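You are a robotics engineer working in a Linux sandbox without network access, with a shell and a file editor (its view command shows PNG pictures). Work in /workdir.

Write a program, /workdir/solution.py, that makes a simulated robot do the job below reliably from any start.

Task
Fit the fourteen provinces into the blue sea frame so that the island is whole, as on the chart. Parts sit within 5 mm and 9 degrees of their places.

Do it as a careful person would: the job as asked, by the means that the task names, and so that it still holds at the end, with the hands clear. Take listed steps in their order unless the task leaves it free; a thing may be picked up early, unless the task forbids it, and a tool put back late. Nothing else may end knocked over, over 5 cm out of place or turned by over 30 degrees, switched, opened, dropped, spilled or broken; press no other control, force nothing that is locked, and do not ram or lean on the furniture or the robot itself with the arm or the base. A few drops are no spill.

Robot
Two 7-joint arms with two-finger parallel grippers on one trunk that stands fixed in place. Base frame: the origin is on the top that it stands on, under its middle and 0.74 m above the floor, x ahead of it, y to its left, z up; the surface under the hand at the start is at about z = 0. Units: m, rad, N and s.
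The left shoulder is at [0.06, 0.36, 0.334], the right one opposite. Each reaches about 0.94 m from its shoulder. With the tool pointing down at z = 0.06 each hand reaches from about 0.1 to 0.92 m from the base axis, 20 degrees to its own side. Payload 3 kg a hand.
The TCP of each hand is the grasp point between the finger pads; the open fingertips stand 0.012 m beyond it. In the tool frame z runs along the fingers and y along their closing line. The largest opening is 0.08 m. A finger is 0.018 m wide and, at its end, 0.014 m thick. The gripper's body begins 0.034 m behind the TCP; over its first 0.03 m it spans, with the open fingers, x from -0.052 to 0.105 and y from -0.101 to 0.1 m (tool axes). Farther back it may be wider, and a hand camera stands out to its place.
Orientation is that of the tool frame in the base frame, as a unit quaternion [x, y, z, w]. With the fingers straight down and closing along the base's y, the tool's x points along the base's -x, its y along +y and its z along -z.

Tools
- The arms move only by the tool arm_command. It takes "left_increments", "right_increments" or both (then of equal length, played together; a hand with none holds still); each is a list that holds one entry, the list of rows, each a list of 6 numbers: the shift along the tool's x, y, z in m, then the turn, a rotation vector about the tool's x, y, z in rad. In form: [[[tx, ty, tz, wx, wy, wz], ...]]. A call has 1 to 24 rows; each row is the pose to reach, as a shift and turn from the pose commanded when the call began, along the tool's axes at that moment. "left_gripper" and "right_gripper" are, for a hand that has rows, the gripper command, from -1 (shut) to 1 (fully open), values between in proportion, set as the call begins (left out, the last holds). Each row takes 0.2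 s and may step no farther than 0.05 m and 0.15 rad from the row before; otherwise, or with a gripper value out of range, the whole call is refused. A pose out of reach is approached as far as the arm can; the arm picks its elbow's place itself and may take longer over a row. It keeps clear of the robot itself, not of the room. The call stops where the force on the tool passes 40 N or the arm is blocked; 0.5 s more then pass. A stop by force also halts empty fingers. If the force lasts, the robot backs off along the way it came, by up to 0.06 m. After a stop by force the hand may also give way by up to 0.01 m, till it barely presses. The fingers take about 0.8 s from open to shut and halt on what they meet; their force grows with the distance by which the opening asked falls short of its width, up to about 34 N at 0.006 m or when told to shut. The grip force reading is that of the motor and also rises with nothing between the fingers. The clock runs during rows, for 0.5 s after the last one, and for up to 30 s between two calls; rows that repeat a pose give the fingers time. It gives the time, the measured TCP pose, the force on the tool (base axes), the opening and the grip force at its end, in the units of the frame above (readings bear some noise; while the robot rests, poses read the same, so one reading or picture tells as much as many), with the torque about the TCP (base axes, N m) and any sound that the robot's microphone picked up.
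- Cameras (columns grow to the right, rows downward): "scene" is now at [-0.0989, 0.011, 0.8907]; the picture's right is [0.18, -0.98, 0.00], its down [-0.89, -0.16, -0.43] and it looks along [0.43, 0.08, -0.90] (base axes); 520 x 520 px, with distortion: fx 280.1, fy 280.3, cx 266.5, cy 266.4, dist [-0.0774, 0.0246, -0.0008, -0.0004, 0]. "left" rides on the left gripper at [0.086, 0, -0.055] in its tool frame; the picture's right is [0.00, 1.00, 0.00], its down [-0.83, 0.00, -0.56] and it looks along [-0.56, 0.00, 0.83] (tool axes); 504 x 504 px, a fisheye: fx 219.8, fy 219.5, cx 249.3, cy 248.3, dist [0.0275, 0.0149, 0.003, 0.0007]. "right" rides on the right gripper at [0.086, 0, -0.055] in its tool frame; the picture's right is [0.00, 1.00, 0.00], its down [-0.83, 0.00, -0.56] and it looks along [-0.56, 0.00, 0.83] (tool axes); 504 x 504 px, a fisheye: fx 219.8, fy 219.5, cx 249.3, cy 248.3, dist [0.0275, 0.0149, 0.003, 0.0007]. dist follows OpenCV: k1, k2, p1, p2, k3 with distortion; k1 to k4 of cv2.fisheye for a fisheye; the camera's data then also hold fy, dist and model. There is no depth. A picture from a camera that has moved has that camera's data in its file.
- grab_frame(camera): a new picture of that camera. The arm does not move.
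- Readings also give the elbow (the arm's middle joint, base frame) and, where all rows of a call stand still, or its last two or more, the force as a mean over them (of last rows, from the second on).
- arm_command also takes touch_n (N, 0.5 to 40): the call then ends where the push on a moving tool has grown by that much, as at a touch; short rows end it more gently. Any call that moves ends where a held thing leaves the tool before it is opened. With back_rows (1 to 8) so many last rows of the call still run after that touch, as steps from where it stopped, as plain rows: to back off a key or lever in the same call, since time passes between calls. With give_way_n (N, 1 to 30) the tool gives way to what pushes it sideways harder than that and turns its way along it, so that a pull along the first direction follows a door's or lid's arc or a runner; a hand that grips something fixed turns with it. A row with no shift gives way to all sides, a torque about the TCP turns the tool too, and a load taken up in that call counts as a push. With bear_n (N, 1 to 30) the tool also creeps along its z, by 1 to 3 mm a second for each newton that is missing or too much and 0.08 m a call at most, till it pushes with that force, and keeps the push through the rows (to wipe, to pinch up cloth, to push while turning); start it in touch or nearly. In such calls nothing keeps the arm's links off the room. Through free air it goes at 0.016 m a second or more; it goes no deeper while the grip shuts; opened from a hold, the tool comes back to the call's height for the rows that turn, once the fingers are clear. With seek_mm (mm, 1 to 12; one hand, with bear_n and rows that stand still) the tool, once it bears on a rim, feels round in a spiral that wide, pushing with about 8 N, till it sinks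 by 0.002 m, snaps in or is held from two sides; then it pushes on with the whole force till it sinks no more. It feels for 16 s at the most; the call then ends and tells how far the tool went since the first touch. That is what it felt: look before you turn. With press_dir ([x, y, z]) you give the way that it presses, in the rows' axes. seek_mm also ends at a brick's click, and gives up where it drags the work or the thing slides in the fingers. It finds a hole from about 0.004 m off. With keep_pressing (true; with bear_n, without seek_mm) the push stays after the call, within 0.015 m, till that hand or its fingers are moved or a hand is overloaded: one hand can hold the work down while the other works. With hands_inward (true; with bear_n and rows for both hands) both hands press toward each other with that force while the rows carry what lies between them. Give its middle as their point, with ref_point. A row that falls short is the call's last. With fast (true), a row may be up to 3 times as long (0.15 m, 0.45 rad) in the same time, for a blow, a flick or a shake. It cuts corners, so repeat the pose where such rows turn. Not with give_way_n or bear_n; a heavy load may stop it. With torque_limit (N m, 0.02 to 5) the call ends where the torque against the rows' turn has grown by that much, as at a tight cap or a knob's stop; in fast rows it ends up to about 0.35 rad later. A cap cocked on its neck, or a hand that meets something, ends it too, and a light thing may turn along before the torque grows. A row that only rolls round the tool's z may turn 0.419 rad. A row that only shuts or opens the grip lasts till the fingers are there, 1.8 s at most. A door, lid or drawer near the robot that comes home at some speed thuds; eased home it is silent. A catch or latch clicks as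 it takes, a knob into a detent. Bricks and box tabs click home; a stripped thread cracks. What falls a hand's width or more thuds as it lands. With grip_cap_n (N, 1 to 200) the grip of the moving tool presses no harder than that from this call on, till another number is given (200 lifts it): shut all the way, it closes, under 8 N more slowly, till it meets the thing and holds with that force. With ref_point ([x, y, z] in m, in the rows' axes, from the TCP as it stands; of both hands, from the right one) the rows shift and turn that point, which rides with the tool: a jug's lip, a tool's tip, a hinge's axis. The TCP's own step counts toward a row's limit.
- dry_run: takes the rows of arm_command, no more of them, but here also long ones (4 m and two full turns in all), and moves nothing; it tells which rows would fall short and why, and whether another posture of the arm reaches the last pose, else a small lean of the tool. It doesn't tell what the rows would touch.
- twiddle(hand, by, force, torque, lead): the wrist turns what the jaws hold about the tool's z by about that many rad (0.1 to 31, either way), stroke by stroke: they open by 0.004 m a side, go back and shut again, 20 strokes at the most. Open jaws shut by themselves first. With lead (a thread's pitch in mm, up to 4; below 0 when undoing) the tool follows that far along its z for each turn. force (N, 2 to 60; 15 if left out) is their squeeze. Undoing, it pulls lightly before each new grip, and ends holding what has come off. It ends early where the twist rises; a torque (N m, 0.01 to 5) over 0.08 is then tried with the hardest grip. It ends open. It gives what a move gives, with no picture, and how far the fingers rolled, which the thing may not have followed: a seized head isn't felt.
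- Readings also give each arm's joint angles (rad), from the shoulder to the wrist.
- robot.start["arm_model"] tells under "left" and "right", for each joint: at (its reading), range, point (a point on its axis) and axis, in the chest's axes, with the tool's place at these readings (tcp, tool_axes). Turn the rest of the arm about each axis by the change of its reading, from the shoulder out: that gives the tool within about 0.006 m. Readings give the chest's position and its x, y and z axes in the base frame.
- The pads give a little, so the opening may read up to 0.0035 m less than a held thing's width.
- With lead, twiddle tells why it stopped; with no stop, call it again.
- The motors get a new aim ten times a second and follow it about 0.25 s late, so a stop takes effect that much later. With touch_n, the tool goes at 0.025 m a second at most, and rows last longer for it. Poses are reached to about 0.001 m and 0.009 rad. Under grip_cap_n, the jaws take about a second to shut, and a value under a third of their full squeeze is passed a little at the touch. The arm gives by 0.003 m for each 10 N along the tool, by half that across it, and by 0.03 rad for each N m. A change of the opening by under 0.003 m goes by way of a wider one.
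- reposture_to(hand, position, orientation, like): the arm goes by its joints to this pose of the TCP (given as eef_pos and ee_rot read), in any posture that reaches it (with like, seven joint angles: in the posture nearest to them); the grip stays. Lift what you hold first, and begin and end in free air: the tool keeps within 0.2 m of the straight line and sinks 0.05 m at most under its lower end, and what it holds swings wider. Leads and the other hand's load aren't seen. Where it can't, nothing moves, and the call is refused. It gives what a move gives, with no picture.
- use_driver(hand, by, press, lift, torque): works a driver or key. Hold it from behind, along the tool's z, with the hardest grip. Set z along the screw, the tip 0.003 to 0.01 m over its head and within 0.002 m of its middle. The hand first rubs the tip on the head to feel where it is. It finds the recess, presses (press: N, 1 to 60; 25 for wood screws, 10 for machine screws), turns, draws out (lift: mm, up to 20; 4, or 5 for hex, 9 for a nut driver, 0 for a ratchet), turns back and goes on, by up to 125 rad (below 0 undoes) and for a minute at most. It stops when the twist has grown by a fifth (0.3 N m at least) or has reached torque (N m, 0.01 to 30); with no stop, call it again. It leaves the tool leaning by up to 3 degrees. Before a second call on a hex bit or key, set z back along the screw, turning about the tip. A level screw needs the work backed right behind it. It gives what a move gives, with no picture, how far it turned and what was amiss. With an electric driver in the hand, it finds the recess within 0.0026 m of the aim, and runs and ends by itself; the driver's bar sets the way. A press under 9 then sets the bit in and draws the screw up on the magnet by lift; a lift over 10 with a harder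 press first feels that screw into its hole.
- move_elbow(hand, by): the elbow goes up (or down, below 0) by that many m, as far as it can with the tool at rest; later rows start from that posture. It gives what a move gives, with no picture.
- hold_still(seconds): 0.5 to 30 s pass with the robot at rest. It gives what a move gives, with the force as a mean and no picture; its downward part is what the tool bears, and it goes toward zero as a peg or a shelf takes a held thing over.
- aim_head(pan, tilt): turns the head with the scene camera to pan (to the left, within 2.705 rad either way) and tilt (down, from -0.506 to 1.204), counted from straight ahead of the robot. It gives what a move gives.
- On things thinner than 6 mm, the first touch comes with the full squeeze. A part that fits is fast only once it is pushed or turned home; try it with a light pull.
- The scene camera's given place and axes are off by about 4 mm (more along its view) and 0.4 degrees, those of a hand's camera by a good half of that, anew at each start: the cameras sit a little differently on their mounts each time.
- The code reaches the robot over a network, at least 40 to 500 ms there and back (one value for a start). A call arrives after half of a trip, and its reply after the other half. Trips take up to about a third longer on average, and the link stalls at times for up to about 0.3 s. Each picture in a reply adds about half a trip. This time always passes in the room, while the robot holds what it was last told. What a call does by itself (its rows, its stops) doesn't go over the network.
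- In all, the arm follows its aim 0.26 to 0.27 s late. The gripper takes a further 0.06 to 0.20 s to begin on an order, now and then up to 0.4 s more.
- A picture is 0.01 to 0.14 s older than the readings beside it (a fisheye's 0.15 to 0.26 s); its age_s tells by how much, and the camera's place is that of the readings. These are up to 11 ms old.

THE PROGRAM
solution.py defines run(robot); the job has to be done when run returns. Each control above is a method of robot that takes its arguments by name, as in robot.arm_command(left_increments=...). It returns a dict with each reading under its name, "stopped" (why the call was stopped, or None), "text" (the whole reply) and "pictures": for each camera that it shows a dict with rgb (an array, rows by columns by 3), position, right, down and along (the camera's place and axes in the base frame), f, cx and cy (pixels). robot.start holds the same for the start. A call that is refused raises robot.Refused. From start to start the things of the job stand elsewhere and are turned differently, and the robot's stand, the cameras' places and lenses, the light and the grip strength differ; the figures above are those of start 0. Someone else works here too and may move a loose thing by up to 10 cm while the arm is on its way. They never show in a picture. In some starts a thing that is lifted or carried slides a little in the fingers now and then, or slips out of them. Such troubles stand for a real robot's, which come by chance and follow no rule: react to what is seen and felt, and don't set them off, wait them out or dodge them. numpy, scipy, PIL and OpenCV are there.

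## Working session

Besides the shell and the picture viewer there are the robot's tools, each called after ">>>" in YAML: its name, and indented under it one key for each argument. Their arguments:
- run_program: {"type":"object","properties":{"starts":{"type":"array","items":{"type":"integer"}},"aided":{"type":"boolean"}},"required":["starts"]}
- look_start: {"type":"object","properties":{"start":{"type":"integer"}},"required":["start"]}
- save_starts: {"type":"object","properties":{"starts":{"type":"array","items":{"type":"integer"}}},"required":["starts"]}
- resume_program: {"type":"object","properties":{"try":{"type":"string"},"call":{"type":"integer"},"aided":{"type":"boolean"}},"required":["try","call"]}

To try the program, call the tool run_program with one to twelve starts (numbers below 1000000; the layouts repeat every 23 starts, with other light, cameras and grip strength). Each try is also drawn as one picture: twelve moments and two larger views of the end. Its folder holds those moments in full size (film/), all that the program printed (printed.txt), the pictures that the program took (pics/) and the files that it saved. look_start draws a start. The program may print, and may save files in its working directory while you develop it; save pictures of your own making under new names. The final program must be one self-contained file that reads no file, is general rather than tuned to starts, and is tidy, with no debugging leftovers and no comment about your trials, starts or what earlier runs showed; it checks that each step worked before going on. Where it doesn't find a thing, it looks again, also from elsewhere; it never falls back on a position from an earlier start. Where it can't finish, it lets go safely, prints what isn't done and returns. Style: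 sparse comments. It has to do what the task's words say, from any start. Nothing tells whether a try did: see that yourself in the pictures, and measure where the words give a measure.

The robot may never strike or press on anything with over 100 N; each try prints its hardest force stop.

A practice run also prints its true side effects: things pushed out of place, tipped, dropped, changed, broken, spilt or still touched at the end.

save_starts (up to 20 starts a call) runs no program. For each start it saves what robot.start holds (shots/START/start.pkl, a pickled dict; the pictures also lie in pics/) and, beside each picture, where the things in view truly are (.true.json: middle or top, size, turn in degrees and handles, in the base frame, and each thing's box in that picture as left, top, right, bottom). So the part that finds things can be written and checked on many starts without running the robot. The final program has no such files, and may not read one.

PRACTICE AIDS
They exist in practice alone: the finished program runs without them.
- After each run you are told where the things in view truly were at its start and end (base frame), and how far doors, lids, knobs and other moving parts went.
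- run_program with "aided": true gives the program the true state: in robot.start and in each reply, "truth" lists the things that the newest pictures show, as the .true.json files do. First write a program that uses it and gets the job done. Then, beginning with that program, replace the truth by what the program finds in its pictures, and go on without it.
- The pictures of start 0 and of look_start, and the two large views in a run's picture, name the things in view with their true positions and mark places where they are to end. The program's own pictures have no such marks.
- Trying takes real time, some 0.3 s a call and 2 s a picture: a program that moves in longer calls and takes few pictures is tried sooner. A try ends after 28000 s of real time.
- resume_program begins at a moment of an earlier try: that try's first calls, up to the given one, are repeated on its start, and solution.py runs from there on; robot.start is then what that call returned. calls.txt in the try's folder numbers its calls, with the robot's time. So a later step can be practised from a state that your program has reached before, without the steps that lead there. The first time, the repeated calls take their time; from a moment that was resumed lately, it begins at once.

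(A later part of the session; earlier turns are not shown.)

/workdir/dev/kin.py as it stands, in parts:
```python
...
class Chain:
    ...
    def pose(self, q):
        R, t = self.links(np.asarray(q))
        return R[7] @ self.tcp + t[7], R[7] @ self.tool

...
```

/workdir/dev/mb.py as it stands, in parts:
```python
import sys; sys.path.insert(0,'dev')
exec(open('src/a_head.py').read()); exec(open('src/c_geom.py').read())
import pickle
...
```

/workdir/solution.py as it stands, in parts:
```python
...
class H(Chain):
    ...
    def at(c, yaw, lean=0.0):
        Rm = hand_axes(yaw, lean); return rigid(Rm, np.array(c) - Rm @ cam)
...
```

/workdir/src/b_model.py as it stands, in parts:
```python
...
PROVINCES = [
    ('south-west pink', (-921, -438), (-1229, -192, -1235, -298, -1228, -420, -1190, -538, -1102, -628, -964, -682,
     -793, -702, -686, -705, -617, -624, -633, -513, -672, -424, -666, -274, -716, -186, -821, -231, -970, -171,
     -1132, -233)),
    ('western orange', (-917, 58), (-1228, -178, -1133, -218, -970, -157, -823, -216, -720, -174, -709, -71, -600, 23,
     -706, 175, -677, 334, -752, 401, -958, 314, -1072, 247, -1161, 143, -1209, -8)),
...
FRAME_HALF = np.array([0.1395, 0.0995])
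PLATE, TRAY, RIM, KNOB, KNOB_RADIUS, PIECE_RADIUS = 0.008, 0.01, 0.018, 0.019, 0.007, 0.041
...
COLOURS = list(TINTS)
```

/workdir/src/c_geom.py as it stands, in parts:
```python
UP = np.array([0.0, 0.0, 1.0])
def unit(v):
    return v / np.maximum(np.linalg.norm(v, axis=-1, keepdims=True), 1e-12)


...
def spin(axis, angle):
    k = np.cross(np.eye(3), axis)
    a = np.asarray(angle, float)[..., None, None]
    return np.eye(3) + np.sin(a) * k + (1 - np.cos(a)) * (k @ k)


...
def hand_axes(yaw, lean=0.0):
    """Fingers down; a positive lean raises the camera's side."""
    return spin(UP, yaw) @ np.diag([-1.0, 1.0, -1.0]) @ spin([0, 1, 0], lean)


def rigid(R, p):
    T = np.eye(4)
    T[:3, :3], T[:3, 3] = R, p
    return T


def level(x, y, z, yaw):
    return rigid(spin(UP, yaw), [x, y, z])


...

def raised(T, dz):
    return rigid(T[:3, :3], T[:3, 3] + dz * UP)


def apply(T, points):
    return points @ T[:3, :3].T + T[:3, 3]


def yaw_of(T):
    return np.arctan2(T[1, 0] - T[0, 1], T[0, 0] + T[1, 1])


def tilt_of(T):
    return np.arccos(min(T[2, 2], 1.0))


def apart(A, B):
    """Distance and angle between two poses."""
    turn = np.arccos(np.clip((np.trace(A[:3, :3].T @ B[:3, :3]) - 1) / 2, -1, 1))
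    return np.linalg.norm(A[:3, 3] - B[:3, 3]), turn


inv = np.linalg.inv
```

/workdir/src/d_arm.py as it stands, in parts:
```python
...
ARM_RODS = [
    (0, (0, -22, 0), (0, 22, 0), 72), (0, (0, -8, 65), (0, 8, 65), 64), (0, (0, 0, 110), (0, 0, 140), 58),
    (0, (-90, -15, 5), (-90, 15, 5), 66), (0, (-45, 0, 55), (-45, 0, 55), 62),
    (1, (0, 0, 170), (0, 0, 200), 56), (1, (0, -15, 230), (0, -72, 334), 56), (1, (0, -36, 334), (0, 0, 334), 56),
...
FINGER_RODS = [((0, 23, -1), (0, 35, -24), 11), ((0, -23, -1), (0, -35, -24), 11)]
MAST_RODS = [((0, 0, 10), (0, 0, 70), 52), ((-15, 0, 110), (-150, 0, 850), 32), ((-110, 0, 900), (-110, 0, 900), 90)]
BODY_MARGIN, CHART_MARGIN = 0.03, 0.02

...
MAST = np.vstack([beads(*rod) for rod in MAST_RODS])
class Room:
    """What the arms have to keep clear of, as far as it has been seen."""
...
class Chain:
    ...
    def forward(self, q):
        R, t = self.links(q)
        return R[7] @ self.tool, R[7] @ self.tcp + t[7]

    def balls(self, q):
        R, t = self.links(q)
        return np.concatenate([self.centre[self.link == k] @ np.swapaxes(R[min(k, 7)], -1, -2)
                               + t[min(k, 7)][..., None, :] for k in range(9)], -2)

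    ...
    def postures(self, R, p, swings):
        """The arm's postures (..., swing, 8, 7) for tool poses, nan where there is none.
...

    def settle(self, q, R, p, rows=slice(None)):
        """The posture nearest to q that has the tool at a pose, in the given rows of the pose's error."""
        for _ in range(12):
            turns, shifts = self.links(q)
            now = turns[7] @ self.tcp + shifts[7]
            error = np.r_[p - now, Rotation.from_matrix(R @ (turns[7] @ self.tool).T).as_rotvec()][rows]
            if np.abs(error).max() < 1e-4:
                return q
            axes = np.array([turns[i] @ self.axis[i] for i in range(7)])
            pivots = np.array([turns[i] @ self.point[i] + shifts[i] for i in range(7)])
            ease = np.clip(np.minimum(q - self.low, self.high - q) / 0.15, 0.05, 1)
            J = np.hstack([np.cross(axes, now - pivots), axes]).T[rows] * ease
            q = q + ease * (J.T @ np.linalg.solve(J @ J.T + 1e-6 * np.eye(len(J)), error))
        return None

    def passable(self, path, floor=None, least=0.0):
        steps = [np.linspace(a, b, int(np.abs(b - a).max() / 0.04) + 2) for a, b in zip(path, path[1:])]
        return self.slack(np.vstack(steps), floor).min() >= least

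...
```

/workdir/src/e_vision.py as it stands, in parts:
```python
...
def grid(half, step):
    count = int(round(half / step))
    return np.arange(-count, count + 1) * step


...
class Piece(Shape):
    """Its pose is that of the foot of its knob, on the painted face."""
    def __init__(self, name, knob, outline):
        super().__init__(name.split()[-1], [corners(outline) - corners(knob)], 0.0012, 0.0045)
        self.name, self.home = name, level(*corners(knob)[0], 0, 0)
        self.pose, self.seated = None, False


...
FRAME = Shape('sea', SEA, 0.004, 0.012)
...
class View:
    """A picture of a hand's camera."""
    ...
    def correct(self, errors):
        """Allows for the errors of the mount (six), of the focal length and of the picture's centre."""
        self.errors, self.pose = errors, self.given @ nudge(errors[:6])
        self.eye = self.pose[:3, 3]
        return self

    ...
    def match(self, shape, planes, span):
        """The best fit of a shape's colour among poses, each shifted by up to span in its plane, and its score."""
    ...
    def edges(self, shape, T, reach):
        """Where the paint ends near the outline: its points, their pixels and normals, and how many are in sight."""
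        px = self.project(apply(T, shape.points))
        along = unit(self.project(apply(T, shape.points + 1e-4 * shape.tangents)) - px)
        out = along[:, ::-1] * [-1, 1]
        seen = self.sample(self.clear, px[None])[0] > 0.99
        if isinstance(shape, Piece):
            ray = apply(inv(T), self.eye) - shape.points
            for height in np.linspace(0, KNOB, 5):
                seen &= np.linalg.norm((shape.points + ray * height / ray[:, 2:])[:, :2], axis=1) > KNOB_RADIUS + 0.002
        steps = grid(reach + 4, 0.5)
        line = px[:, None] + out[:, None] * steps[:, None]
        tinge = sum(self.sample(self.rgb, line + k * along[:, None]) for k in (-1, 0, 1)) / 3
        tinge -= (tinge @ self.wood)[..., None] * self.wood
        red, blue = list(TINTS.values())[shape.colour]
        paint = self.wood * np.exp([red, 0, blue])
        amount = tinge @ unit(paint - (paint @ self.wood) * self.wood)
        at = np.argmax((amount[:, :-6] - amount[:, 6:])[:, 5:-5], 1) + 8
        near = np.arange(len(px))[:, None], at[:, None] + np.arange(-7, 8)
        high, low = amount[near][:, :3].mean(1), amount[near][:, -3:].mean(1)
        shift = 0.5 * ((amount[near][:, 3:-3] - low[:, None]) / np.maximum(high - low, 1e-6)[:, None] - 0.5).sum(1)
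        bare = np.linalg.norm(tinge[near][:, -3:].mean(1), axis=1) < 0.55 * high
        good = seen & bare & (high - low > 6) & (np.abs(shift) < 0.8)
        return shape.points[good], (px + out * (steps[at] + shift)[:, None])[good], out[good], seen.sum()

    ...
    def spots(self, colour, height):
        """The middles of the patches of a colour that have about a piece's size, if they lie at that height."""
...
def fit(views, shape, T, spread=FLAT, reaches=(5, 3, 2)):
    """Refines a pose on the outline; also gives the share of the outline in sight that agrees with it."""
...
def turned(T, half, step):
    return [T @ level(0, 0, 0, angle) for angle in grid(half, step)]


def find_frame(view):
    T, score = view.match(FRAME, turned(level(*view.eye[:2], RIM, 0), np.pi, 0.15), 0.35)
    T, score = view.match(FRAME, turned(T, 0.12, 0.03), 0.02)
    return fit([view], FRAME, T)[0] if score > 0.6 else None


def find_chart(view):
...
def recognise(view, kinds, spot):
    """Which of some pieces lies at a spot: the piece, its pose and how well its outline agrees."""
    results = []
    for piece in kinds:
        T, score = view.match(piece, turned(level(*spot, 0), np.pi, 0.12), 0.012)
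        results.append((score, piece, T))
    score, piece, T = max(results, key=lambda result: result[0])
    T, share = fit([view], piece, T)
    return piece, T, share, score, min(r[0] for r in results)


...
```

View /workdir/dev/m0.png

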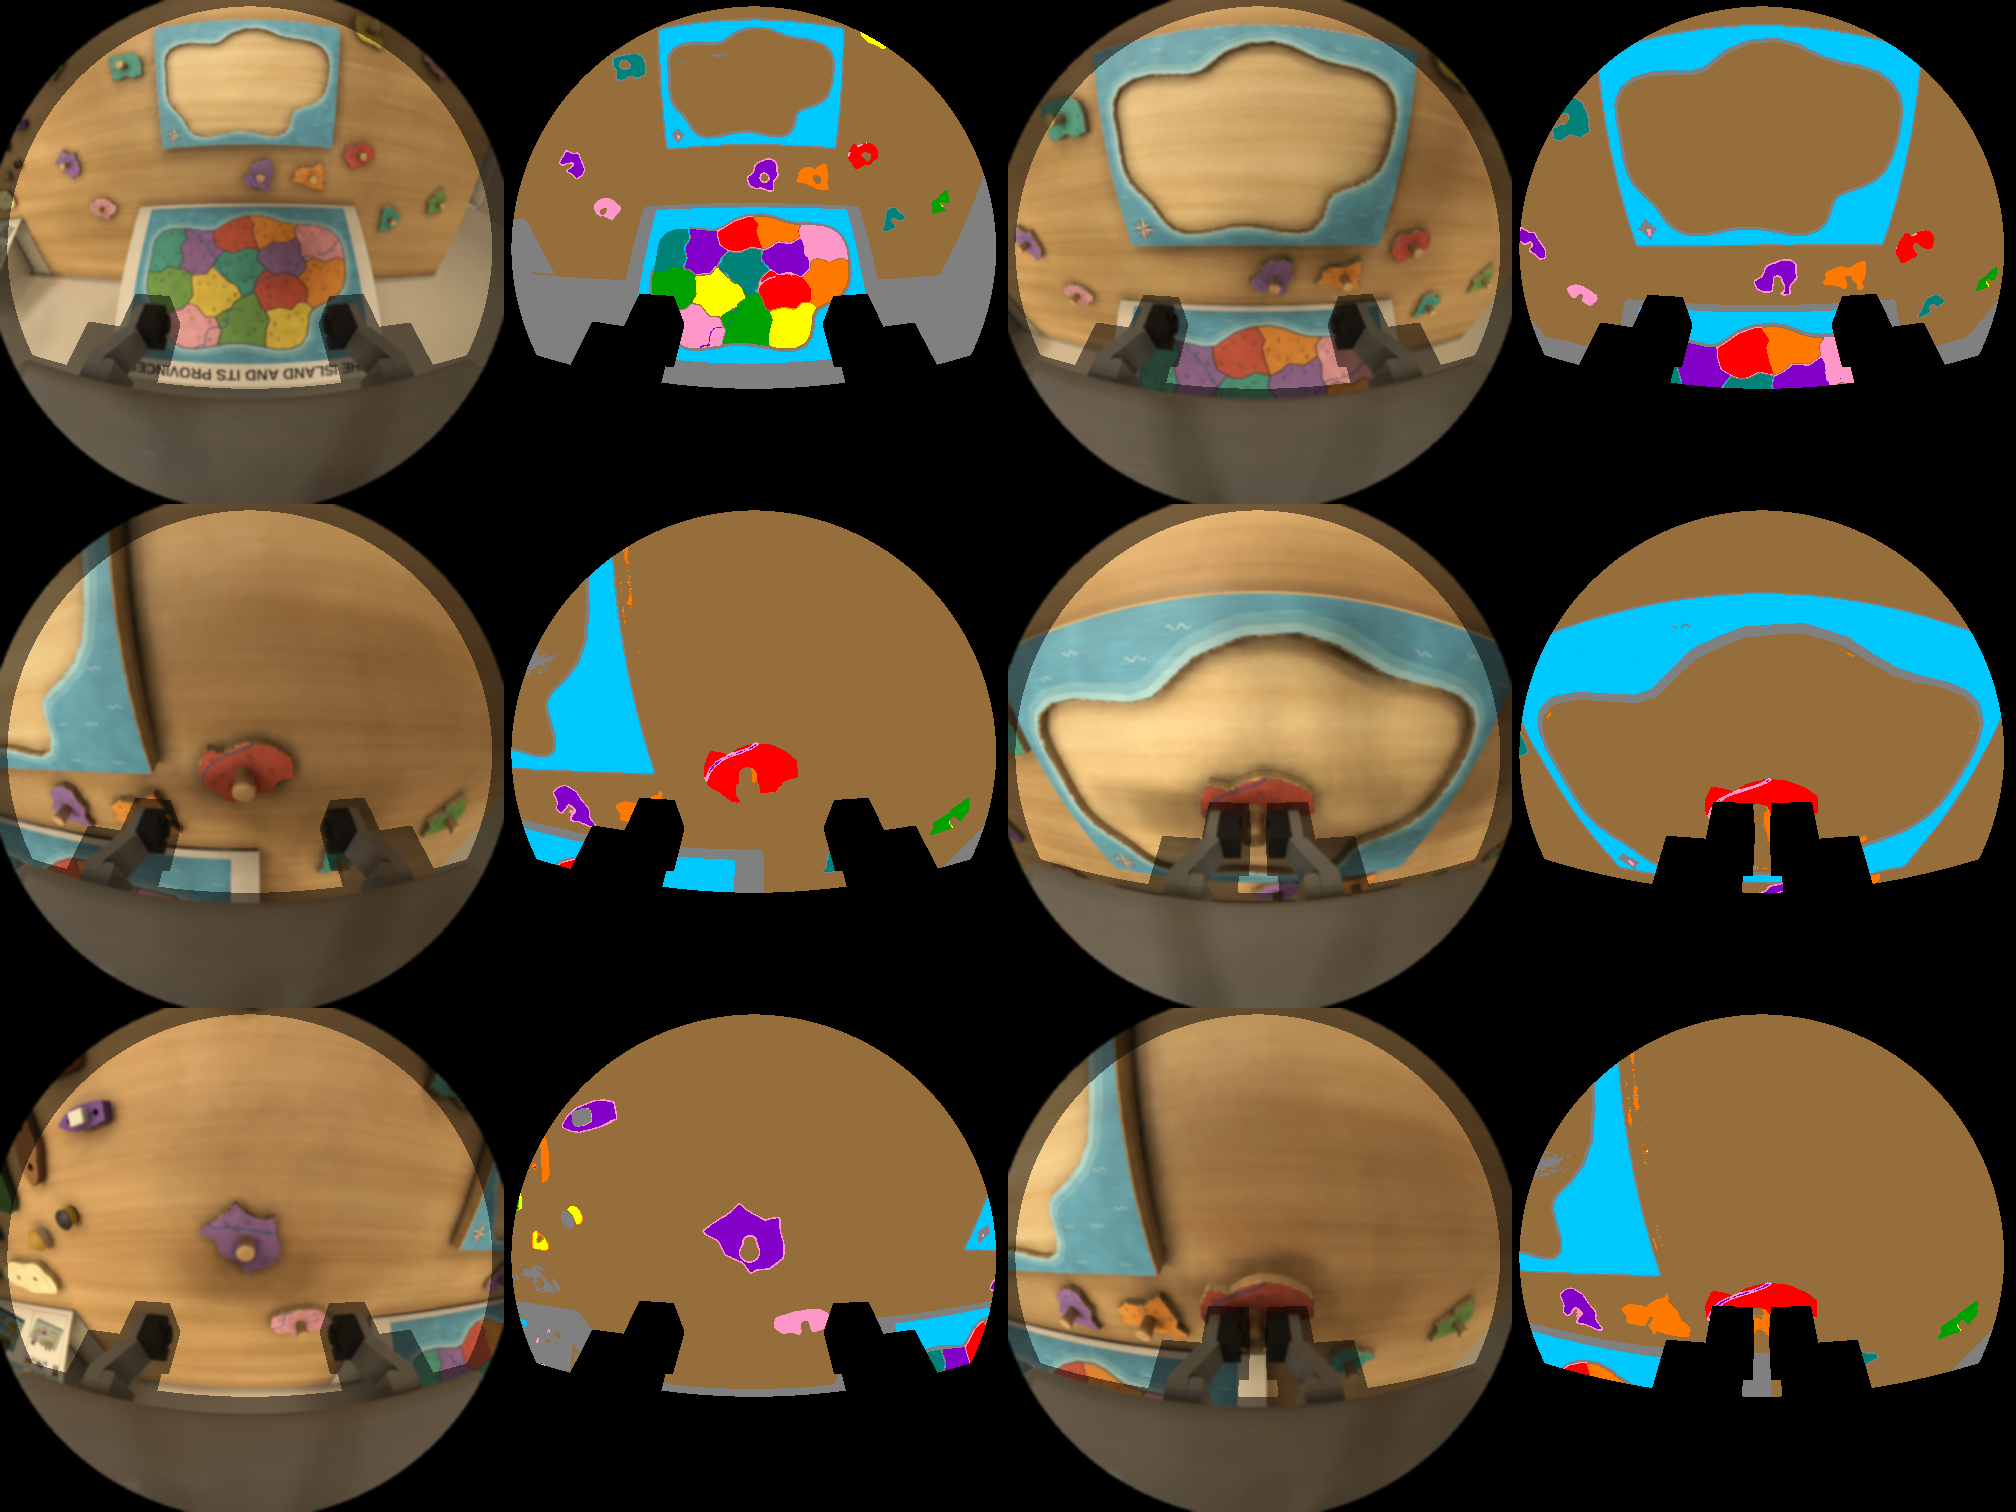

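```bash
cd /workdir; python3 - <<'E'
s=open('src/d_arm.py').read()
a=s.index("    def passable(")
s=s[:a]+'''    def at(self, q):
        return rigid(*self.forward(q))

    def levelled(self, q, load, height):
        """A posture near q with the tool at a height, and with the load, if there is one, level."""
        T = self.at(q)
        if load is not None:
            T = level(0, 0, 0, yaw_of(T @ load)) @ inv(load)
        return self.settle(q, rigid(T[:3, :3], height * UP), [2] if load is None else [2, 3, 4])

    def leg(self, a, b, load, depth=4):
        """Postures after a up to b, between which straight joint moves keep the tool's height; None if there are none."""
        middle, height = (a + b) / 2, (self.at(a)[2, 3] + self.at(b)[2, 3]) / 2
        T = self.at(middle)
        sag = height - T[2, 3]
        kept = sag < 0.004 + 0.15 * max(height - 0.09, 0) and (load is None or sag > -0.012 and tilt_of(T @ load) < 0.12)
        if kept and np.abs(b - a)[:6].max() < 1.0:
            return [b]
        middle = self.levelled(middle, load, height) if not kept else middle
        if middle is None or depth == 0:
            return None
        halves = self.leg(a, middle, load, depth - 1), self.leg(middle, b, load, depth - 1)
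        return halves[0] + halves[1] if all(halves) else None

    def route(self, start, goal, load, rng):
        """Postures from start to goal with clear straight joint moves between them, or None."""
        floor = CRUISE_FLOOR + (0 if load is None else PLATE)
        least = min(0.004, self.slack(np.array([start, goal]), floor).min() - 0.003)

        def clear(a, b):
            path = self.leg(a, b, load)
            steps = [np.linspace(p, q, int(np.abs(q - p).max() / 0.04) + 2) for p, q in zip([a] + (path or []), path or [])]
            return path if path and self.slack(np.vstack(steps), floor).min() >= least else None
        if path := clear(start, goal):
            return path
        low = np.maximum(np.minimum(start, goal) - 0.9, self.low)
        high = np.minimum(np.maximum(start, goal) + 0.9, self.high)
        trees = [[[start]], [[goal]]]
        for turn in range(400):
            aim, tips = rng.uniform(low, high), []
            for tree, stride in ((trees[turn % 2], 0.6), (trees[1 - turn % 2], np.inf)):
                branch = min(tree, key=lambda b: np.linalg.norm(b[-1] - aim))
                aim = branch[-1] + (aim - branch[-1]) * min(1, stride / np.linalg.norm(aim - branch[-1]))
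                if load is not None and not tips:
                    aim = self.levelled(aim, load, self.at(start)[2, 3])
                if aim is None or not clear(branch[-1], aim):
                    break
                tips.append(branch + [aim])
                tree.append(tips[-1])
            if len(tips) == 2:
                stops, path = tips[turn % 2][1:] + tips[1 - turn % 2][-2::-1], [start]
                while stops:
                    for k in range(len(stops), 0, -1):
                        if part := clear(path[-1], stops[k - 1]):
                            break
                    path, stops = path + (part or stops[:1]), stops[k:]
                return path[1:]
        return None

'''
s=s.replace('''    def settle(self, q, R, p, rows=slice(None)):''','''    def settle(self, q, T, rows=slice(None)):''')
s=s.replace("error = np.r_[p - now, Rotation.from_matrix(R @ (turns[7] @ self.tool).T).as_rotvec()][rows]","error = np.r_[T[:3, 3] - now, turn_of(T[:3, :3] @ (turns[7] @ self.tool).T)][rows]")
s=s.replace("BODY_MARGIN, CHART_MARGIN = 0.03, 0.02","BODY_MARGIN, CHART_MARGIN, CRUISE_FLOOR = 0.03, 0.02, 0.043")
s=s.replace("""    (0, (0, -22, 0), (0, 22, 0), 72), (0, (0, -8, 65), (0, 8, 65), 64), (0, (0, 0, 110), (0, 0, 140), 58),
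    (0, (-90, -15, 5), (-90, 15, 5), 66), (0, (-45, 0, 55), (-45, 0, 55), 62),""","""    (0, (0, -22, 0), (0, 22, 0), 86), (0, (0, -8, 65), (0, 8, 65), 78), (0, (0, 0, 110), (0, 0, 140), 70),
    (0, (-90, -15, 5), (-90, 15, 5), 78), (0, (-45, 0, 55), (-45, 0, 55), 74),""")
s=s.replace("MAST_RODS = [((0, 0, 10), (0, 0, 70), 52), ((-15, 0, 110), (-150, 0, 850), 32),","MAST_RODS = [((0, 0, 10), (0, 0, 70), 36), ((-15, 0, 110), (-150, 0, 850), 30),")
open('src/d_arm.py','w').write(s)
s=open('src/c_geom.py').read()
s=s.replace('''def raised(''','''def turn_of(R):
    return Rotation.from_matrix(R).as_rotvec()


def raised(''')
s=s.replace('''    turn = np.arccos(np.clip((np.trace(A[:3, :3].T @ B[:3, :3]) - 1) / 2, -1, 1))
    return np.linalg.norm(A[:3, 3] - B[:3, 3]), turn
''','''    return np.linalg.norm(A[:3, 3] - B[:3, 3]), np.linalg.norm(turn_of(A[:3, :3].T @ B[:3, :3]))
''')
open('src/c_geom.py','w').write(s)
s=open('src/e_vision.py').read()
s=s.replace('''        amount = tinge @ unit(paint - (paint @ self.wood) * self.wood)
''','''        amount = tinge @ unit(paint - (paint @ self.wood) * self.wood)
        # A river runs along the edge of a red province, and counts as its paint.
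        if COLOURS[shape.colour] == 'red':
            amount = np.linalg.norm(tinge, axis=-1)
''')
s=s.replace('''    score, piece, T = max(results, key=lambda result: result[0])
    T, share = fit([view], piece, T)
    return piece, T, share, score, min(r[0] for r in results)
''','''    score, piece, T = max(results, key=lambda result: result[0])
    T, share = fit([view], piece, T)
    return piece, T, score * share if share > 0.65 and score > 0.42 else 0
''').replace('"""Which of some pieces lies at a spot: the piece, its pose and how well its outline agrees."""','"""Which of some pieces lies at a spot: the piece, its pose and the trust in both, 0 if it is none of them."""')
s=s.replace("self.pose, self.seated = None, False","self.pose, self.trust, self.seated = None, 0, False")
open('src/e_vision.py','w').write(s)
E
cat > src/f_hand.py <<'E'

PARK = np.array([-1.57, -0.4, 0, 2.3, 0, 1.24, 0])
CAMERA = np.array([0.086, 0, -0.055])
WIDE, NARROW = 0.036, 0.023
SWINGS = np.array([0, 0.12, -0.12, 0.35, -0.35, 0.7, -0.7, 1.1, -1.1, 1.6, -1.6, 2.2, -2.2, 2.7, -2.7, np.pi])


class Blocked(Exception):
    """A step did not go as it should."""


class Hand(Chain):
    def __init__(self, robot, side, room):
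        super().__init__(robot.start['arm_model'][side], np.array(robot.start['chest position']), room)
        self.robot, self.side, self.mate = robot, side, None
        self.errors, self.calibrated, self.load = np.zeros(9), False, None
        self.rng = np.random.default_rng(0)
        self.read(robot.start)

    def read(self, reply):
        self.q = np.array(reply[f'{self.side}_joint angles'])
        self.pose = rigid(Rotation.from_quat(reply[f'{self.side}_ee_rot']).as_matrix(), reply[f'{self.side}_eef_pos'])
        self.gap, self.stopped = reply[f'{self.side}_finger_gap'], reply.get('stopped')
        self.reply = reply  # dbg
        if self.stopped and 'as was asked' not in self.stopped: note('STOP', self.side, self.stopped)  # dbg

    def mind(self, q):
        """Keeps clear of the other arm in that posture."""
        self.others = np.vstack([MAST, np.c_[self.mate.balls(q), self.mate.radius]])

    def move(self, T, opening=None, step=0.04, **options):
        """A straight move of the tool; returns whether it ran to its end."""
        D = inv(self.pose) @ T
        shift, turn = D[:3, 3], turn_of(D[:3, :3])
        count = int(max(np.linalg.norm(shift) / step, np.linalg.norm(turn) / 0.12)) + 1
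        options[f'{self.side}_increments'] = [[(np.r_[shift, turn] * (k + 1) / count).tolist() for k in range(count)]]
        if opening is not None:
            options[f'{self.side}_gripper'] = opening / 0.04 - 1
        self.read(self.robot.arm_command(**options))
        return not self.stopped

    def fingers(self, opening):
        self.move(self.pose, opening)

    def assume(self, q, T=None):
        """A move by the joints."""
        T = self.at(q) if T is None else T
        try:
            self.read(self.robot.reposture_to(hand=self.side, position=T[:3, 3].tolist(), like=q.tolist(),
                                              orientation=Rotation.from_matrix(T[:3, :3]).as_quat().tolist()))
        except self.robot.Refused as refusal:
            note('REFUSED', self.side, self.q, q, self.slack(np.array([self.q, q])), refusal)  # dbg
            raise Blocked(refusal)
        if np.abs(self.q - q).max() > 0.15: note('OTHER', self.side, q, self.q, self.slack(np.array([q, self.q])))  # dbg
        if self.stopped or apart(self.pose, T)[0] > 0.01:
            raise Blocked(f'the {self.side} arm did not arrive: {self.stopped}')

    def shift(self, T):
        """A short move in free air, more exact than a straight one."""
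        q = self.settle(self.q, T)
        if q is None:
            raise Blocked(f'a pose is beyond the {self.side} arm')
        self.assume(q, T)

    def travel(self, goal):
        self.mind(self.mate.q)
        for _ in range(4):
            path = self.route(self.q, goal, self.load, self.rng)
            if path is None:
                break
            for k, q in enumerate(path, 1):
                self.assume(q)
                if k == len(path):
                    return
                if np.abs(self.q - q).max() > 0.25:
                    break
        raise Blocked(f'no clear way for the {self.side} arm')

    def park(self):
        if np.abs(self.q - PARK).max() > 0.3:
            self.travel(PARK)

    def look(self, steady=True):
        if steady:
            self.read(self.robot.hold_still(seconds=0.5))
        picture = self.robot.grab_frame(camera=self.side)['pictures'][self.side]
        LOG.append(dict(pic=picture, gap=self.gap, tool=self.pose, errors=self.errors, side=self.side, load=self.load, q=self.q, tag=TAG[0]))  # dbg
        return View(picture, self.gap, self.pose).correct(self.errors)

    def choices(self, poses, floor=None, least=0.0):
        """For each pose of the tool, its clear postures and their costs."""
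        poses = np.array(poses)
        q = self.postures(poses[:, :3, :3], poses[:, :3, 3], SWINGS).reshape(len(poses), -1, 7)
        owner, column = np.nonzero(~np.isnan(q[..., 0]))
        q = q[owner, column]
        slack = self.slack(q, floor) if len(q) else np.zeros(0)
        cost = (0.25 * np.abs(q[:, 2]) + 0.3 * np.abs(q[:, 4]) + 2 * np.maximum(0.5 - q[:, 5], 0)
                + 2 * np.maximum(0.7 - q[:, 3], 0) + 2.5 * np.exp(-np.maximum(slack, -0.01) / 0.008))
        return [(q[mine], cost[mine]) for mine in ((owner == k) & (slack > least) for k in range(len(poses)))]

    def effort(self, a, b):
        return np.abs(a - b) @ [0.3, 0.3, 0.3, 0.3, 0.3, 0.3, 0.12]

    def vantage(self, point, height, yaws):
        """The best posture, and its cost, that has a point in the camera's view from about that height."""
        poses, extra = [], []
        for pull in (0, 0.1, 0.2):
            for yaw in yaws:
                R = hand_axes(yaw, 0.25)
                eye = (point + pull * unit((self.foot - point) * [1, 1, 0])
                       + (height + pull / 2) * (UP - 0.25 * spin(UP, yaw)[0] * [1, -1, 0]))
                poses.append(rigid(R, eye - R @ CAMERA))
                extra.append(12 * pull)
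        self.mind(PARK)
        options = [(c + e + self.effort(q, self.q), q)
                   for (qs, costs), e in zip(self.choices(poses, CRUISE_FLOOR, 0.006), extra) for q, c in zip(qs, costs)]
        return min(options, key=lambda option: option[0], default=(np.inf, None))

E
cat > src/g_job.py <<'E'

HOVER, CARRY = 0.04, 0.05
ALL_YAWS = np.arange(24) * np.pi / 12


def grip_at(yaw, lean, out=0.0):
    """The tool's pose on a knob, in the piece's axes; out moves it toward the side to which it leans."""
    height = 0.0025 + 0.012 * np.cos(lean) + 0.009 * abs(np.sin(lean))
    return rigid(hand_axes(yaw, lean), spin(UP, yaw) @ [out * np.sign(lean), 0, height])


def carried(T):
    """A piece's pose at carrying height."""
    return level(*T[:2, 3], CARRY + PLATE, yaw_of(T))


class Job:
    def __init__(self, robot):
        self.room = Room()
        self.hands = [Hand(robot, side, self.room) for side in ('left', 'right')]
        self.hands[0].mate, self.hands[1].mate = self.hands[::-1]
        self.pieces = [Piece(*province) for province in PROVINCES]
        self.frame, self.chart_score = None, 0.45

    def place(self, piece):
        return self.frame @ piece.home

    def on_frame(self, point, margin=0.0):
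        return self.frame is not None and (np.abs(apply(inv(self.frame), point)[..., :2]) < FRAME_HALF + margin).all(-1)

    def look_at(self, point, height, yaws=ALL_YAWS[::2], hands=None):
        """A view of a point, or None if no arm gets there."""
        point = np.array([point[0], point[1], 0])
        options = [(*hand.vantage(point, height, yaws), hand) for hand in hands or self.hands]
        cost, q, hand = min(options, key=lambda option: option[0])
        if q is None:
            return None
        try:
            hand.mate.park()
            hand.travel(q)
        except Blocked as trouble:
            note('look_at blocked', trouble)  # dbg
            return None
        return hand.look()

    def take_in(self, view):
        """Adds what a view shows of the chart, the frame and the loose pieces."""
        if self.chart_score < 0.62:
            chart, score = find_chart(view)
            if score > self.chart_score:
                self.room.chart, self.chart_score = chart, score
                note('chart', chart[:2, 3], np.degrees(yaw_of(chart)), score)  # dbg
        if self.frame is None:
            self.frame = find_frame(view)
            if self.frame is not None: note('frame', self.frame[:2, 3], np.degrees(yaw_of(self.frame)))  # dbg
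        for colour in {piece.colour for piece in self.pieces if not piece.seated and piece.trust < 0.55}:
            kinds = [piece for piece in self.pieces if piece.colour == colour]
            for spot in view.spots(colour, PLATE):
                if self.room.chart is not None and self.room.distance(spot) < 0:
                    continue
                piece, T, trust = recognise(view, kinds, spot)
                if trust > piece.trust and not piece.seated:
                    piece.pose, piece.trust = T, trust
                    note('  seen', piece.name, T[:2, 3], '%.0f %.2f' % (np.degrees(yaw_of(T)), trust))  # dbg

    def survey(self, wanted, yaws):
        """Looks over the table till the frame, the chart and the wanted pieces are known."""
        points = [(0.36, y) for y in (0.25, 0.52, 0.8, 0, -0.22, -0.45)]
        points += [(0.17, y) for y in (-0.55, -0.14, 0.14, 0.58, 0.85)] + [(0.55, y) for y in (0.8, 0.5, 0.2, -0.1, -0.4)]
        for point in points:
            if self.frame is not None and self.room.chart is not None and all(p.trust > 0.3 for p in wanted):
                return
            if self.frame is None or abs(point[1] - self.frame[1, 3]) < 0.6:
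                TAG[0] = ('survey', point)  # dbg
                view = self.look_at(point, 0.4 if point[0] > 0.3 else 0.3, yaws)
                note('survey', point, None if view is None else view.eye)  # dbg
                if view:
                    self.take_in(view)

    def calibrate(self, hand):
        TAG[0] = ('calib',)  # dbg
        views = [self.look_at(self.frame[:3, 3], 0.16, yaw + grid(0.6, 0.3), [hand]) for yaw in np.arange(-1, 3) * np.pi / 2]
        views = [view for view in views if view]
        if not views:
            raise Blocked(f'the {hand.side} camera gets no view of the frame')
        self.track_frame(views[0])
        hand.errors, self.frame = calibrate(views, self.frame)
        hand.calibrated = True
        note('calibrated', hand.side, len(views), hand.errors * 1000, self.frame[:2, 3], np.degrees(yaw_of(self.frame)))  # dbg

    def track_frame(self, view):
        """Updates the frame's pose; returns how far its corners have moved."""
        T, share = fit([view], FRAME, self.frame)
        if share < 0.3:
            T, score = view.match(FRAME, turned(self.frame, 0.8, 0.04), 0.13)
            T, share = fit([view], FRAME, T)
        if share < 0.3:
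            raise Blocked('the frame is not in view')
        distance, turn = apart(T, self.frame)
        note('  frame share %.2f moved' % share, off(self.frame, T))  # dbg
        self.frame = T
        return distance + 0.17 * turn

    def mind_knobs(self, but):
        self.room.knobs = np.array([p.pose[:3, 3] + (KNOB - 0.005) * UP for p in self.pieces
                                    if p.pose is not None and p is not but]).reshape(-1, 3)

    def plans(self, start, goal, grips, hands):
        """Ways to bring a piece from start to goal in one grip, best first: hand, grip, posture over start, over goal."""
        options = []
        for hand in hands:
            hand.mind(PARK)
            ends = [hand.choices([T @ grip for grip in grips]) for T in (start, goal)]
            for grip, (first, first_cost), (last, last_cost) in zip(grips, *ends):
                if len(first) and len(last):
                    cost = (first_cost + 0.5 * hand.effort(first, hand.q))[:, None] + last_cost + hand.effort(first[:, None], last)
                    i, j = np.unravel_index(cost.argmin(), cost.shape)
                    options.append((cost[i, j] + 3 * abs(grip[2, 0]) + 1.0 * (not hand.calibrated), hand, grip, first[i], last[j]))
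        for cost, hand, grip, first, last in sorted(options, key=lambda option: option[0])[:12]:
            first = hand.settle(first, raised(start @ grip, HOVER))
            last = hand.settle(last, carried(goal) @ grip)
            if first is not None and last is not None and hand.slack(np.array([first, last])).min() > -0.002:
                yield cost, hand, grip, first, last

    def plan(self, start, goal):
        best = None
        for leans, good in (((0,), 2.5), ((-0.25, 0.3), 5), ((-0.45, 0.5, 0.7), np.inf)):
            grips = [grip_at(yaw, lean) for yaw in ALL_YAWS for lean in leans]
            option = next(self.plans(start, goal, grips, self.hands), None)
            if option and (best is None or option[0] < best[0]):
                best = option
            if best and best[0] < good:
                break
        return best

    def locate(self, view, piece):
        """Updates a loose piece's pose from a near view; returns how far it has moved."""
        T, score = view.match(piece, turned(piece.pose, 0.12, 0.06), 0.015)
        T, share = fit([view], piece, T)
        note('  locate %.2f %.2f' % (score, share), off(piece.pose, T))  # dbg
        if score < 0.6 or share < 0.6:
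            piece.trust = 0
            self.take_in(view)
            raise Blocked(f'the {piece.name} province is not where it was')
        moved, piece.pose = apart(T, piece.pose)[0], T
        return moved

    def measure_load(self, hand, view, piece):
        expected = hand.pose @ hand.load
        T, share = fit([view], piece, expected, [0.002, 0.002, 0, 0, 0, 0.05])
        note('  load %.2f gap %.4f' % (share, hand.gap), off(expected, T), off(expected, fit([view], piece, T, [0.002, 0.002, 0.002, 0.05, 0.05, 0.05])[0]))  # dbg
        hand.load = inv(hand.pose) @ T
        return share

    def pick(self, hand, piece, grip, over):
        hand.mate.park()
        if abs(hand.gap - WIDE) > 0.003:
            hand.fingers(WIDE)
        hand.travel(over)
        TAG[0] = ('hover', piece.name)  # dbg
        while self.locate(hand.look(), piece) > 0.005:
            hand.shift(raised(piece.pose @ grip, HOVER))
        hand.shift(raised(piece.pose @ grip, 0.025))
        if not hand.move(piece.pose @ grip, touch_n=6):
            raise Blocked('the fingers met something')
        hand.fingers(0)
        note('  grip', off(piece.pose @ grip, hand.pose), hand.gap)  # dbg
        if not 0.008 < hand.gap < 0.017:
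            raise Blocked('the fingers missed the knob')
        hand.load = inv(hand.pose) @ piece.pose
        hand.move(carried(piece.pose) @ inv(hand.load), step=0.02)
        TAG[0] = ('lifted', piece.name)  # dbg
        self.measure_load(hand, hand.look(), piece)

    def insert(self, hand, piece):
        TAG[0] = ('over', piece.name)  # dbg
        view = hand.look()
        self.track_frame(view)
        self.measure_load(hand, view, piece)
        hand.shift(raised(self.place(piece), PLATE + 0.003) @ inv(hand.load))
        TAG[0] = ('low', piece.name)  # dbg
        view = hand.look()
        self.track_frame(view)
        self.measure_load(hand, view, piece)
        home = self.place(piece)
        for k in range(4):
            note('  above', off(home, hand.pose @ hand.load))  # dbg
            hand.shift(raised(home, PLATE + 0.0015) @ inv(hand.load))
        note('  above', off(home, hand.pose @ hand.load))  # dbg
        hand.move(raised(hand.pose, -0.012), step=0.003, touch_n=3)
        note('  down', off(home, hand.pose @ hand.load), hand.stopped, hand.reply[hand.side + '_wrist_force'])  # dbg
        if (hand.pose @ hand.load)[2, 3] - RIM > 0.002:
            hand.move(hand.pose, bear_n=6, seek_mm=3)
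            note('  seek', off(home, hand.pose @ hand.load), hand.reply['text'][:300])  # dbg
        if (hand.pose @ hand.load)[2, 3] - RIM > 0.002:
            hand.move(raised(hand.pose, -0.01), step=0.003, touch_n=3)
            note('  down', off(home, hand.pose @ hand.load), hand.stopped)  # dbg
        piece.pose, piece.seated = hand.pose @ hand.load, True
        hand.fingers(NARROW)
        hand.load = None
        hand.move(raised(hand.pose, HOVER), step=0.02)
        TAG[0] = ('placed', piece.name)  # dbg
        view = hand.look()
        T, score = view.match(piece, turned(home, 0.09, 0.03), 0.006)
        T2, share = fit([view], piece, T)
        note('  placed %.2f %.2f' % (score, share), off(home, T), off(home, T2))  # dbg

    def bring(self, piece):
        if not piece.trust:
            self.survey([piece], ALL_YAWS[::2])
        if not piece.trust:
            raise Blocked(f'the {piece.name} province is not to be seen')
        self.mind_knobs(piece)
        plan = self.plan(piece.pose, self.place(piece))
        if plan is None:
            raise Blocked(f'the {piece.name} province is out of reach')
        cost, hand, grip, first, last = plan
        note(piece.name, hand.side, '%.2f lean %.2f' % (cost, grip[2, 0]), first, last)  # dbg
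        if not hand.calibrated:
            self.calibrate(hand)
        self.pick(hand, piece, grip, first)
        hand.travel(hand.settle(last, carried(self.place(piece)) @ inv(hand.load)))
        self.insert(hand, piece)

    def back_off(self):
        for hand in self.hands:
            if hand.gap < NARROW - 0.003:
                hand.fingers(NARROW)
            hand.load = None
            if hand.pose[2, 3] < 0.06:
                hand.move(raised(hand.pose, 0.075 - hand.pose[2, 3]), step=0.02)

    def work(self):
        for hand in self.hands:
            hand.move(raised(hand.pose, 0.36 - hand.pose[2, 3]), WIDE)
        for hand in self.hands:
            self.take_in(hand.look())
        self.survey(self.pieces, grid(0.5, 0.5))
        ys = [p.pose[1, 3] for p in self.pieces if p.trust]
        self.room.span = min(ys) - 0.15, max(ys) + 0.15
        for piece in self.pieces:
            for attempt in range(3):
                try:
                    self.bring(piece)
                    break
                except Blocked as trouble:
                    note('BLOCKED', trouble)  # dbg
                    self.back_off()
        for hand in self.hands:
            hand.park()


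def run(robot):
    job = Job(robot)
    CLOCK[:] = job.hands  # dbg
    try:
        job.work()
    finally:
        pickle.dump(LOG, open('log.pkl', 'wb'))  # dbg
        pass
E
cat > src/cz_debug.py <<'E'
import pickle, time  # dbg
np.set_printoptions(precision=3, suppress=True, linewidth=200)  # dbg
LOG, TAG, CLOCK = [], [None], []  # dbg
def note(*a): print('%5.0f' % max([h.reply['clock'] for h in CLOCK] + [0]), *a)  # dbg
def off(A, B): D = inv(A) @ B; return '[%.2f %.2f %.2f | %.2f %.2f %.2f]' % (*(D[:3, 3] * 1000), *np.degrees(turn_of(D[:3, :3])))  # dbg
E
cat > build.sh <<'E'
#!/bin/bash
cd /workdir
if [ "$1" = final ]; then cat src/*.py | grep -v '# dbg$' | python3 dev/tidy.py > solution.py; else cat src/*.py > solution.py; fi
python3 -m py_compile solution.py && wc -l solution.py
E
chmod +x build.sh; mv src/b_model.py src/b_model.py.tmp; mv src/b_model.py.tmp src/b_model.py; ./build.sh
```

```text
955 solution.py
```

>>> run_program:
  starts: [0]

```text
start 0: the program ran to its end; ended at 657 s after 464 calls; force stops 3, the hardest at 77 N; side effects: none; picture: runs/010_start0/film.png
truly, at the start (base frame, m): blue sea frame middle [0.337, 0.09, 0.009], turned -90.0 degrees; yellow province piece middle [0.228, 0.284, 0.014], turned -177.0 degrees; green province piece middle [0.518, 0.516, 0.014], turned -78.0 degrees; pink province piece middle [0.543, -0.209, 0.014], turned 102.0 degrees; orange province piece middle [0.116, 0.044, 0.014], turned -129.0 degrees; purple province piece middle [0.49, 0.114, 0.014], turned 157.0 degrees; red province piece middle [0.442, 0.288, 0.014], turned -69.0 degrees; teal province piece middle [0.572, 0.387, 0.014], turned -130.0 degrees; yellow province piece middle [0.15, -0.12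, 0.014], turned -112.0 degrees; green province piece middle [0.236, -0.263, 0.014], turned -82.0 degrees; pink province piece middle [0.235, 0.429, 0.014], turned -116.0 degrees; orange province piece middle [0.49, 0.198, 0.014], turned 90.0 degrees; red province piece middle [0.112, 0.22, 0.014], turned 35.0 degrees; purple province piece middle [0.434, -0.268, 0.014], turned -47.0 degrees; teal province piece middle [0.286, -0.108, 0.014], turned 176.0 degrees; island chart middle [0.641, 0.09, 0.133], turned -90.0 degrees
truly, at the end (base frame, m): blue sea frame middle [0.332, 0.094, 0.009], turned -89.0 degrees; yellow province piece middle [0.389, 0.136, 0.025], turned -97.0 degrees; green province piece middle [0.518, 0.516, 0.014], turned -78.0 degrees; pink province piece middle [0.392, 0.031, 0.025], turned -89.0 degrees; orange province piece middle [0.34, 0.186, 0.025], turned -89.0 degrees; purple province piece middle [0.308, 0.137, 0.031], turned -91.0 degrees; red province piece middle [0.352, 0.137, 0.031], turned -85.0 degrees; teal province piece middle [0.327, 0.091, 0.032], turned -97.0 degrees; yellow province piece middle [0.35, 0.061, 0.025], turned -89.0 degrees; green province piece middle [0.352, 0.0, 0.025], turned -89.0 degrees; pink province piece middle [0.287, 0.187, 0.025], turned -90.0 degrees; orange province piece middle [0.28, 0.128, 0.025], turned -82.0 degrees; red province piece middle [0.28, 0.072, 0.025], turned -81.0 degrees; purple province piece middle [0.297, 0.036, 0.031], turned -88.0 degrees; teal province piece middle [0.298, -0.008, 0.025], turned -89.0 degrees
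on the tool passed its limit at 40 N (the readings are from after the stop); the commanded pose is now the measured one
  601 OTHER left [-0.317  0.358 -0.     2.43   0.     0.354 -0.639] [-0.229  0.024  0.463  1.974 -0.302  0.738 -0.649] [0.047 0.057]
  601 BLOCKED the left arm did not arrive: stopped (left hand): the force on the tool passed its limit at 40 N (the readings are from after the stop); the commanded pose is now the measured one
  601 northern green left 1.99 lean 0.00 [-0.317  0.358 -0.     2.43   0.     0.354 -0.639] [ 0.688  0.216 -0.     2.642  0.     0.284  0.182]
  602 STOP left stopped (left hand): the force on the tool passed its limit at 43 N (the readings are from after the stop); the commanded pose is now the measured one
  602 OTHER left [-0.317  0.358 -0.     2.43   0.     0.354 -0.639] [-0.241  0.038  0.436  2.032 -0.325  0.667 -0.609] [0.047 0.058]
  602 BLOCKED the left arm did not arrive: stopped (left hand): the force on the tool passed its limit at 43 N (the readings are from after the stop); the commanded pose is now the measured one
  602 north-east pink right 1.84 lean 0.00 [ 0.301  0.388 -0.     2.373  0.     0.38  -0.171] [ 0.864  0.386 -0.     2.333  0.     0.423 -2.558]
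  620   locate 0.79 0.97 [-0.53 -0.35 0.00 | 0.00 0.00 0.24]
  624   grip [-0.63 0.31 0.30 | 0.33 0.08 -0.35] 0.0124
  627   load 0.90 gap 0.0124 [-0.21 -0.34 0.00 | 0.00 -0.00 0.29] [-0.21 -0.13 0.41 | -0.29 0.07 -0.24]
  634   frame share 0.90 moved [0.71 -1.06 0.00 | 0.00 0.00 -0.05]
  634   load 0.47 gap 0.0123 [0.96 -0.52 0.00 | -0.00 -0.00 -0.27] [0.86 0.13 0.55 | 0.70 -0.65 0.26]
  636   frame share 0.74 moved [-0.13 -0.05 0.00 | 0.00 0.00 0.00]
  636   load 0.51 gap 0.0123 [-0.13 0.23 0.00 | 0.00 0.00 -0.28] [-0.13 0.49 0.67 | -0.97 0.03 -0.54]
  636   above [0.09 0.07 11.30 | 0.09 -0.10 -0.28]
  637   above [0.10 0.27 9.80 | 0.09 -0.10 -0.28]
  638   above [0.10 0.27 9.90 | 0.09 -0.10 -0.28]
  639   above [0.10 0.37 10.00 | 0.09 -0.10 -0.28]
  640   above [0.10 0.27 9.90 | 0.09 -0.10 -0.28]
  641   down [0.18 -0.74 1.00 | 0.09 -0.10 -0.28] stopped in row 4 (right hand): the force on the tool changed by as much as was asked; the commanded pose now lies on the row's line, as far along as the tool got [0.6, 0.4, 0.1]
  644   placed 0.81 0.54 [-0.00 -1.20 0.00 | 0.00 0.00 0.00] [-0.03 -1.47 0.00 | 0.00 0.00 -0.39]
  648 OTHER right [ 0.211 -0.03   0.068  2.318  0.097  0.526 -1.561] [ 0.532 -0.031 -0.255  2.318  0.091  0.525 -1.56 ] [0.079 0.08 ]
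```

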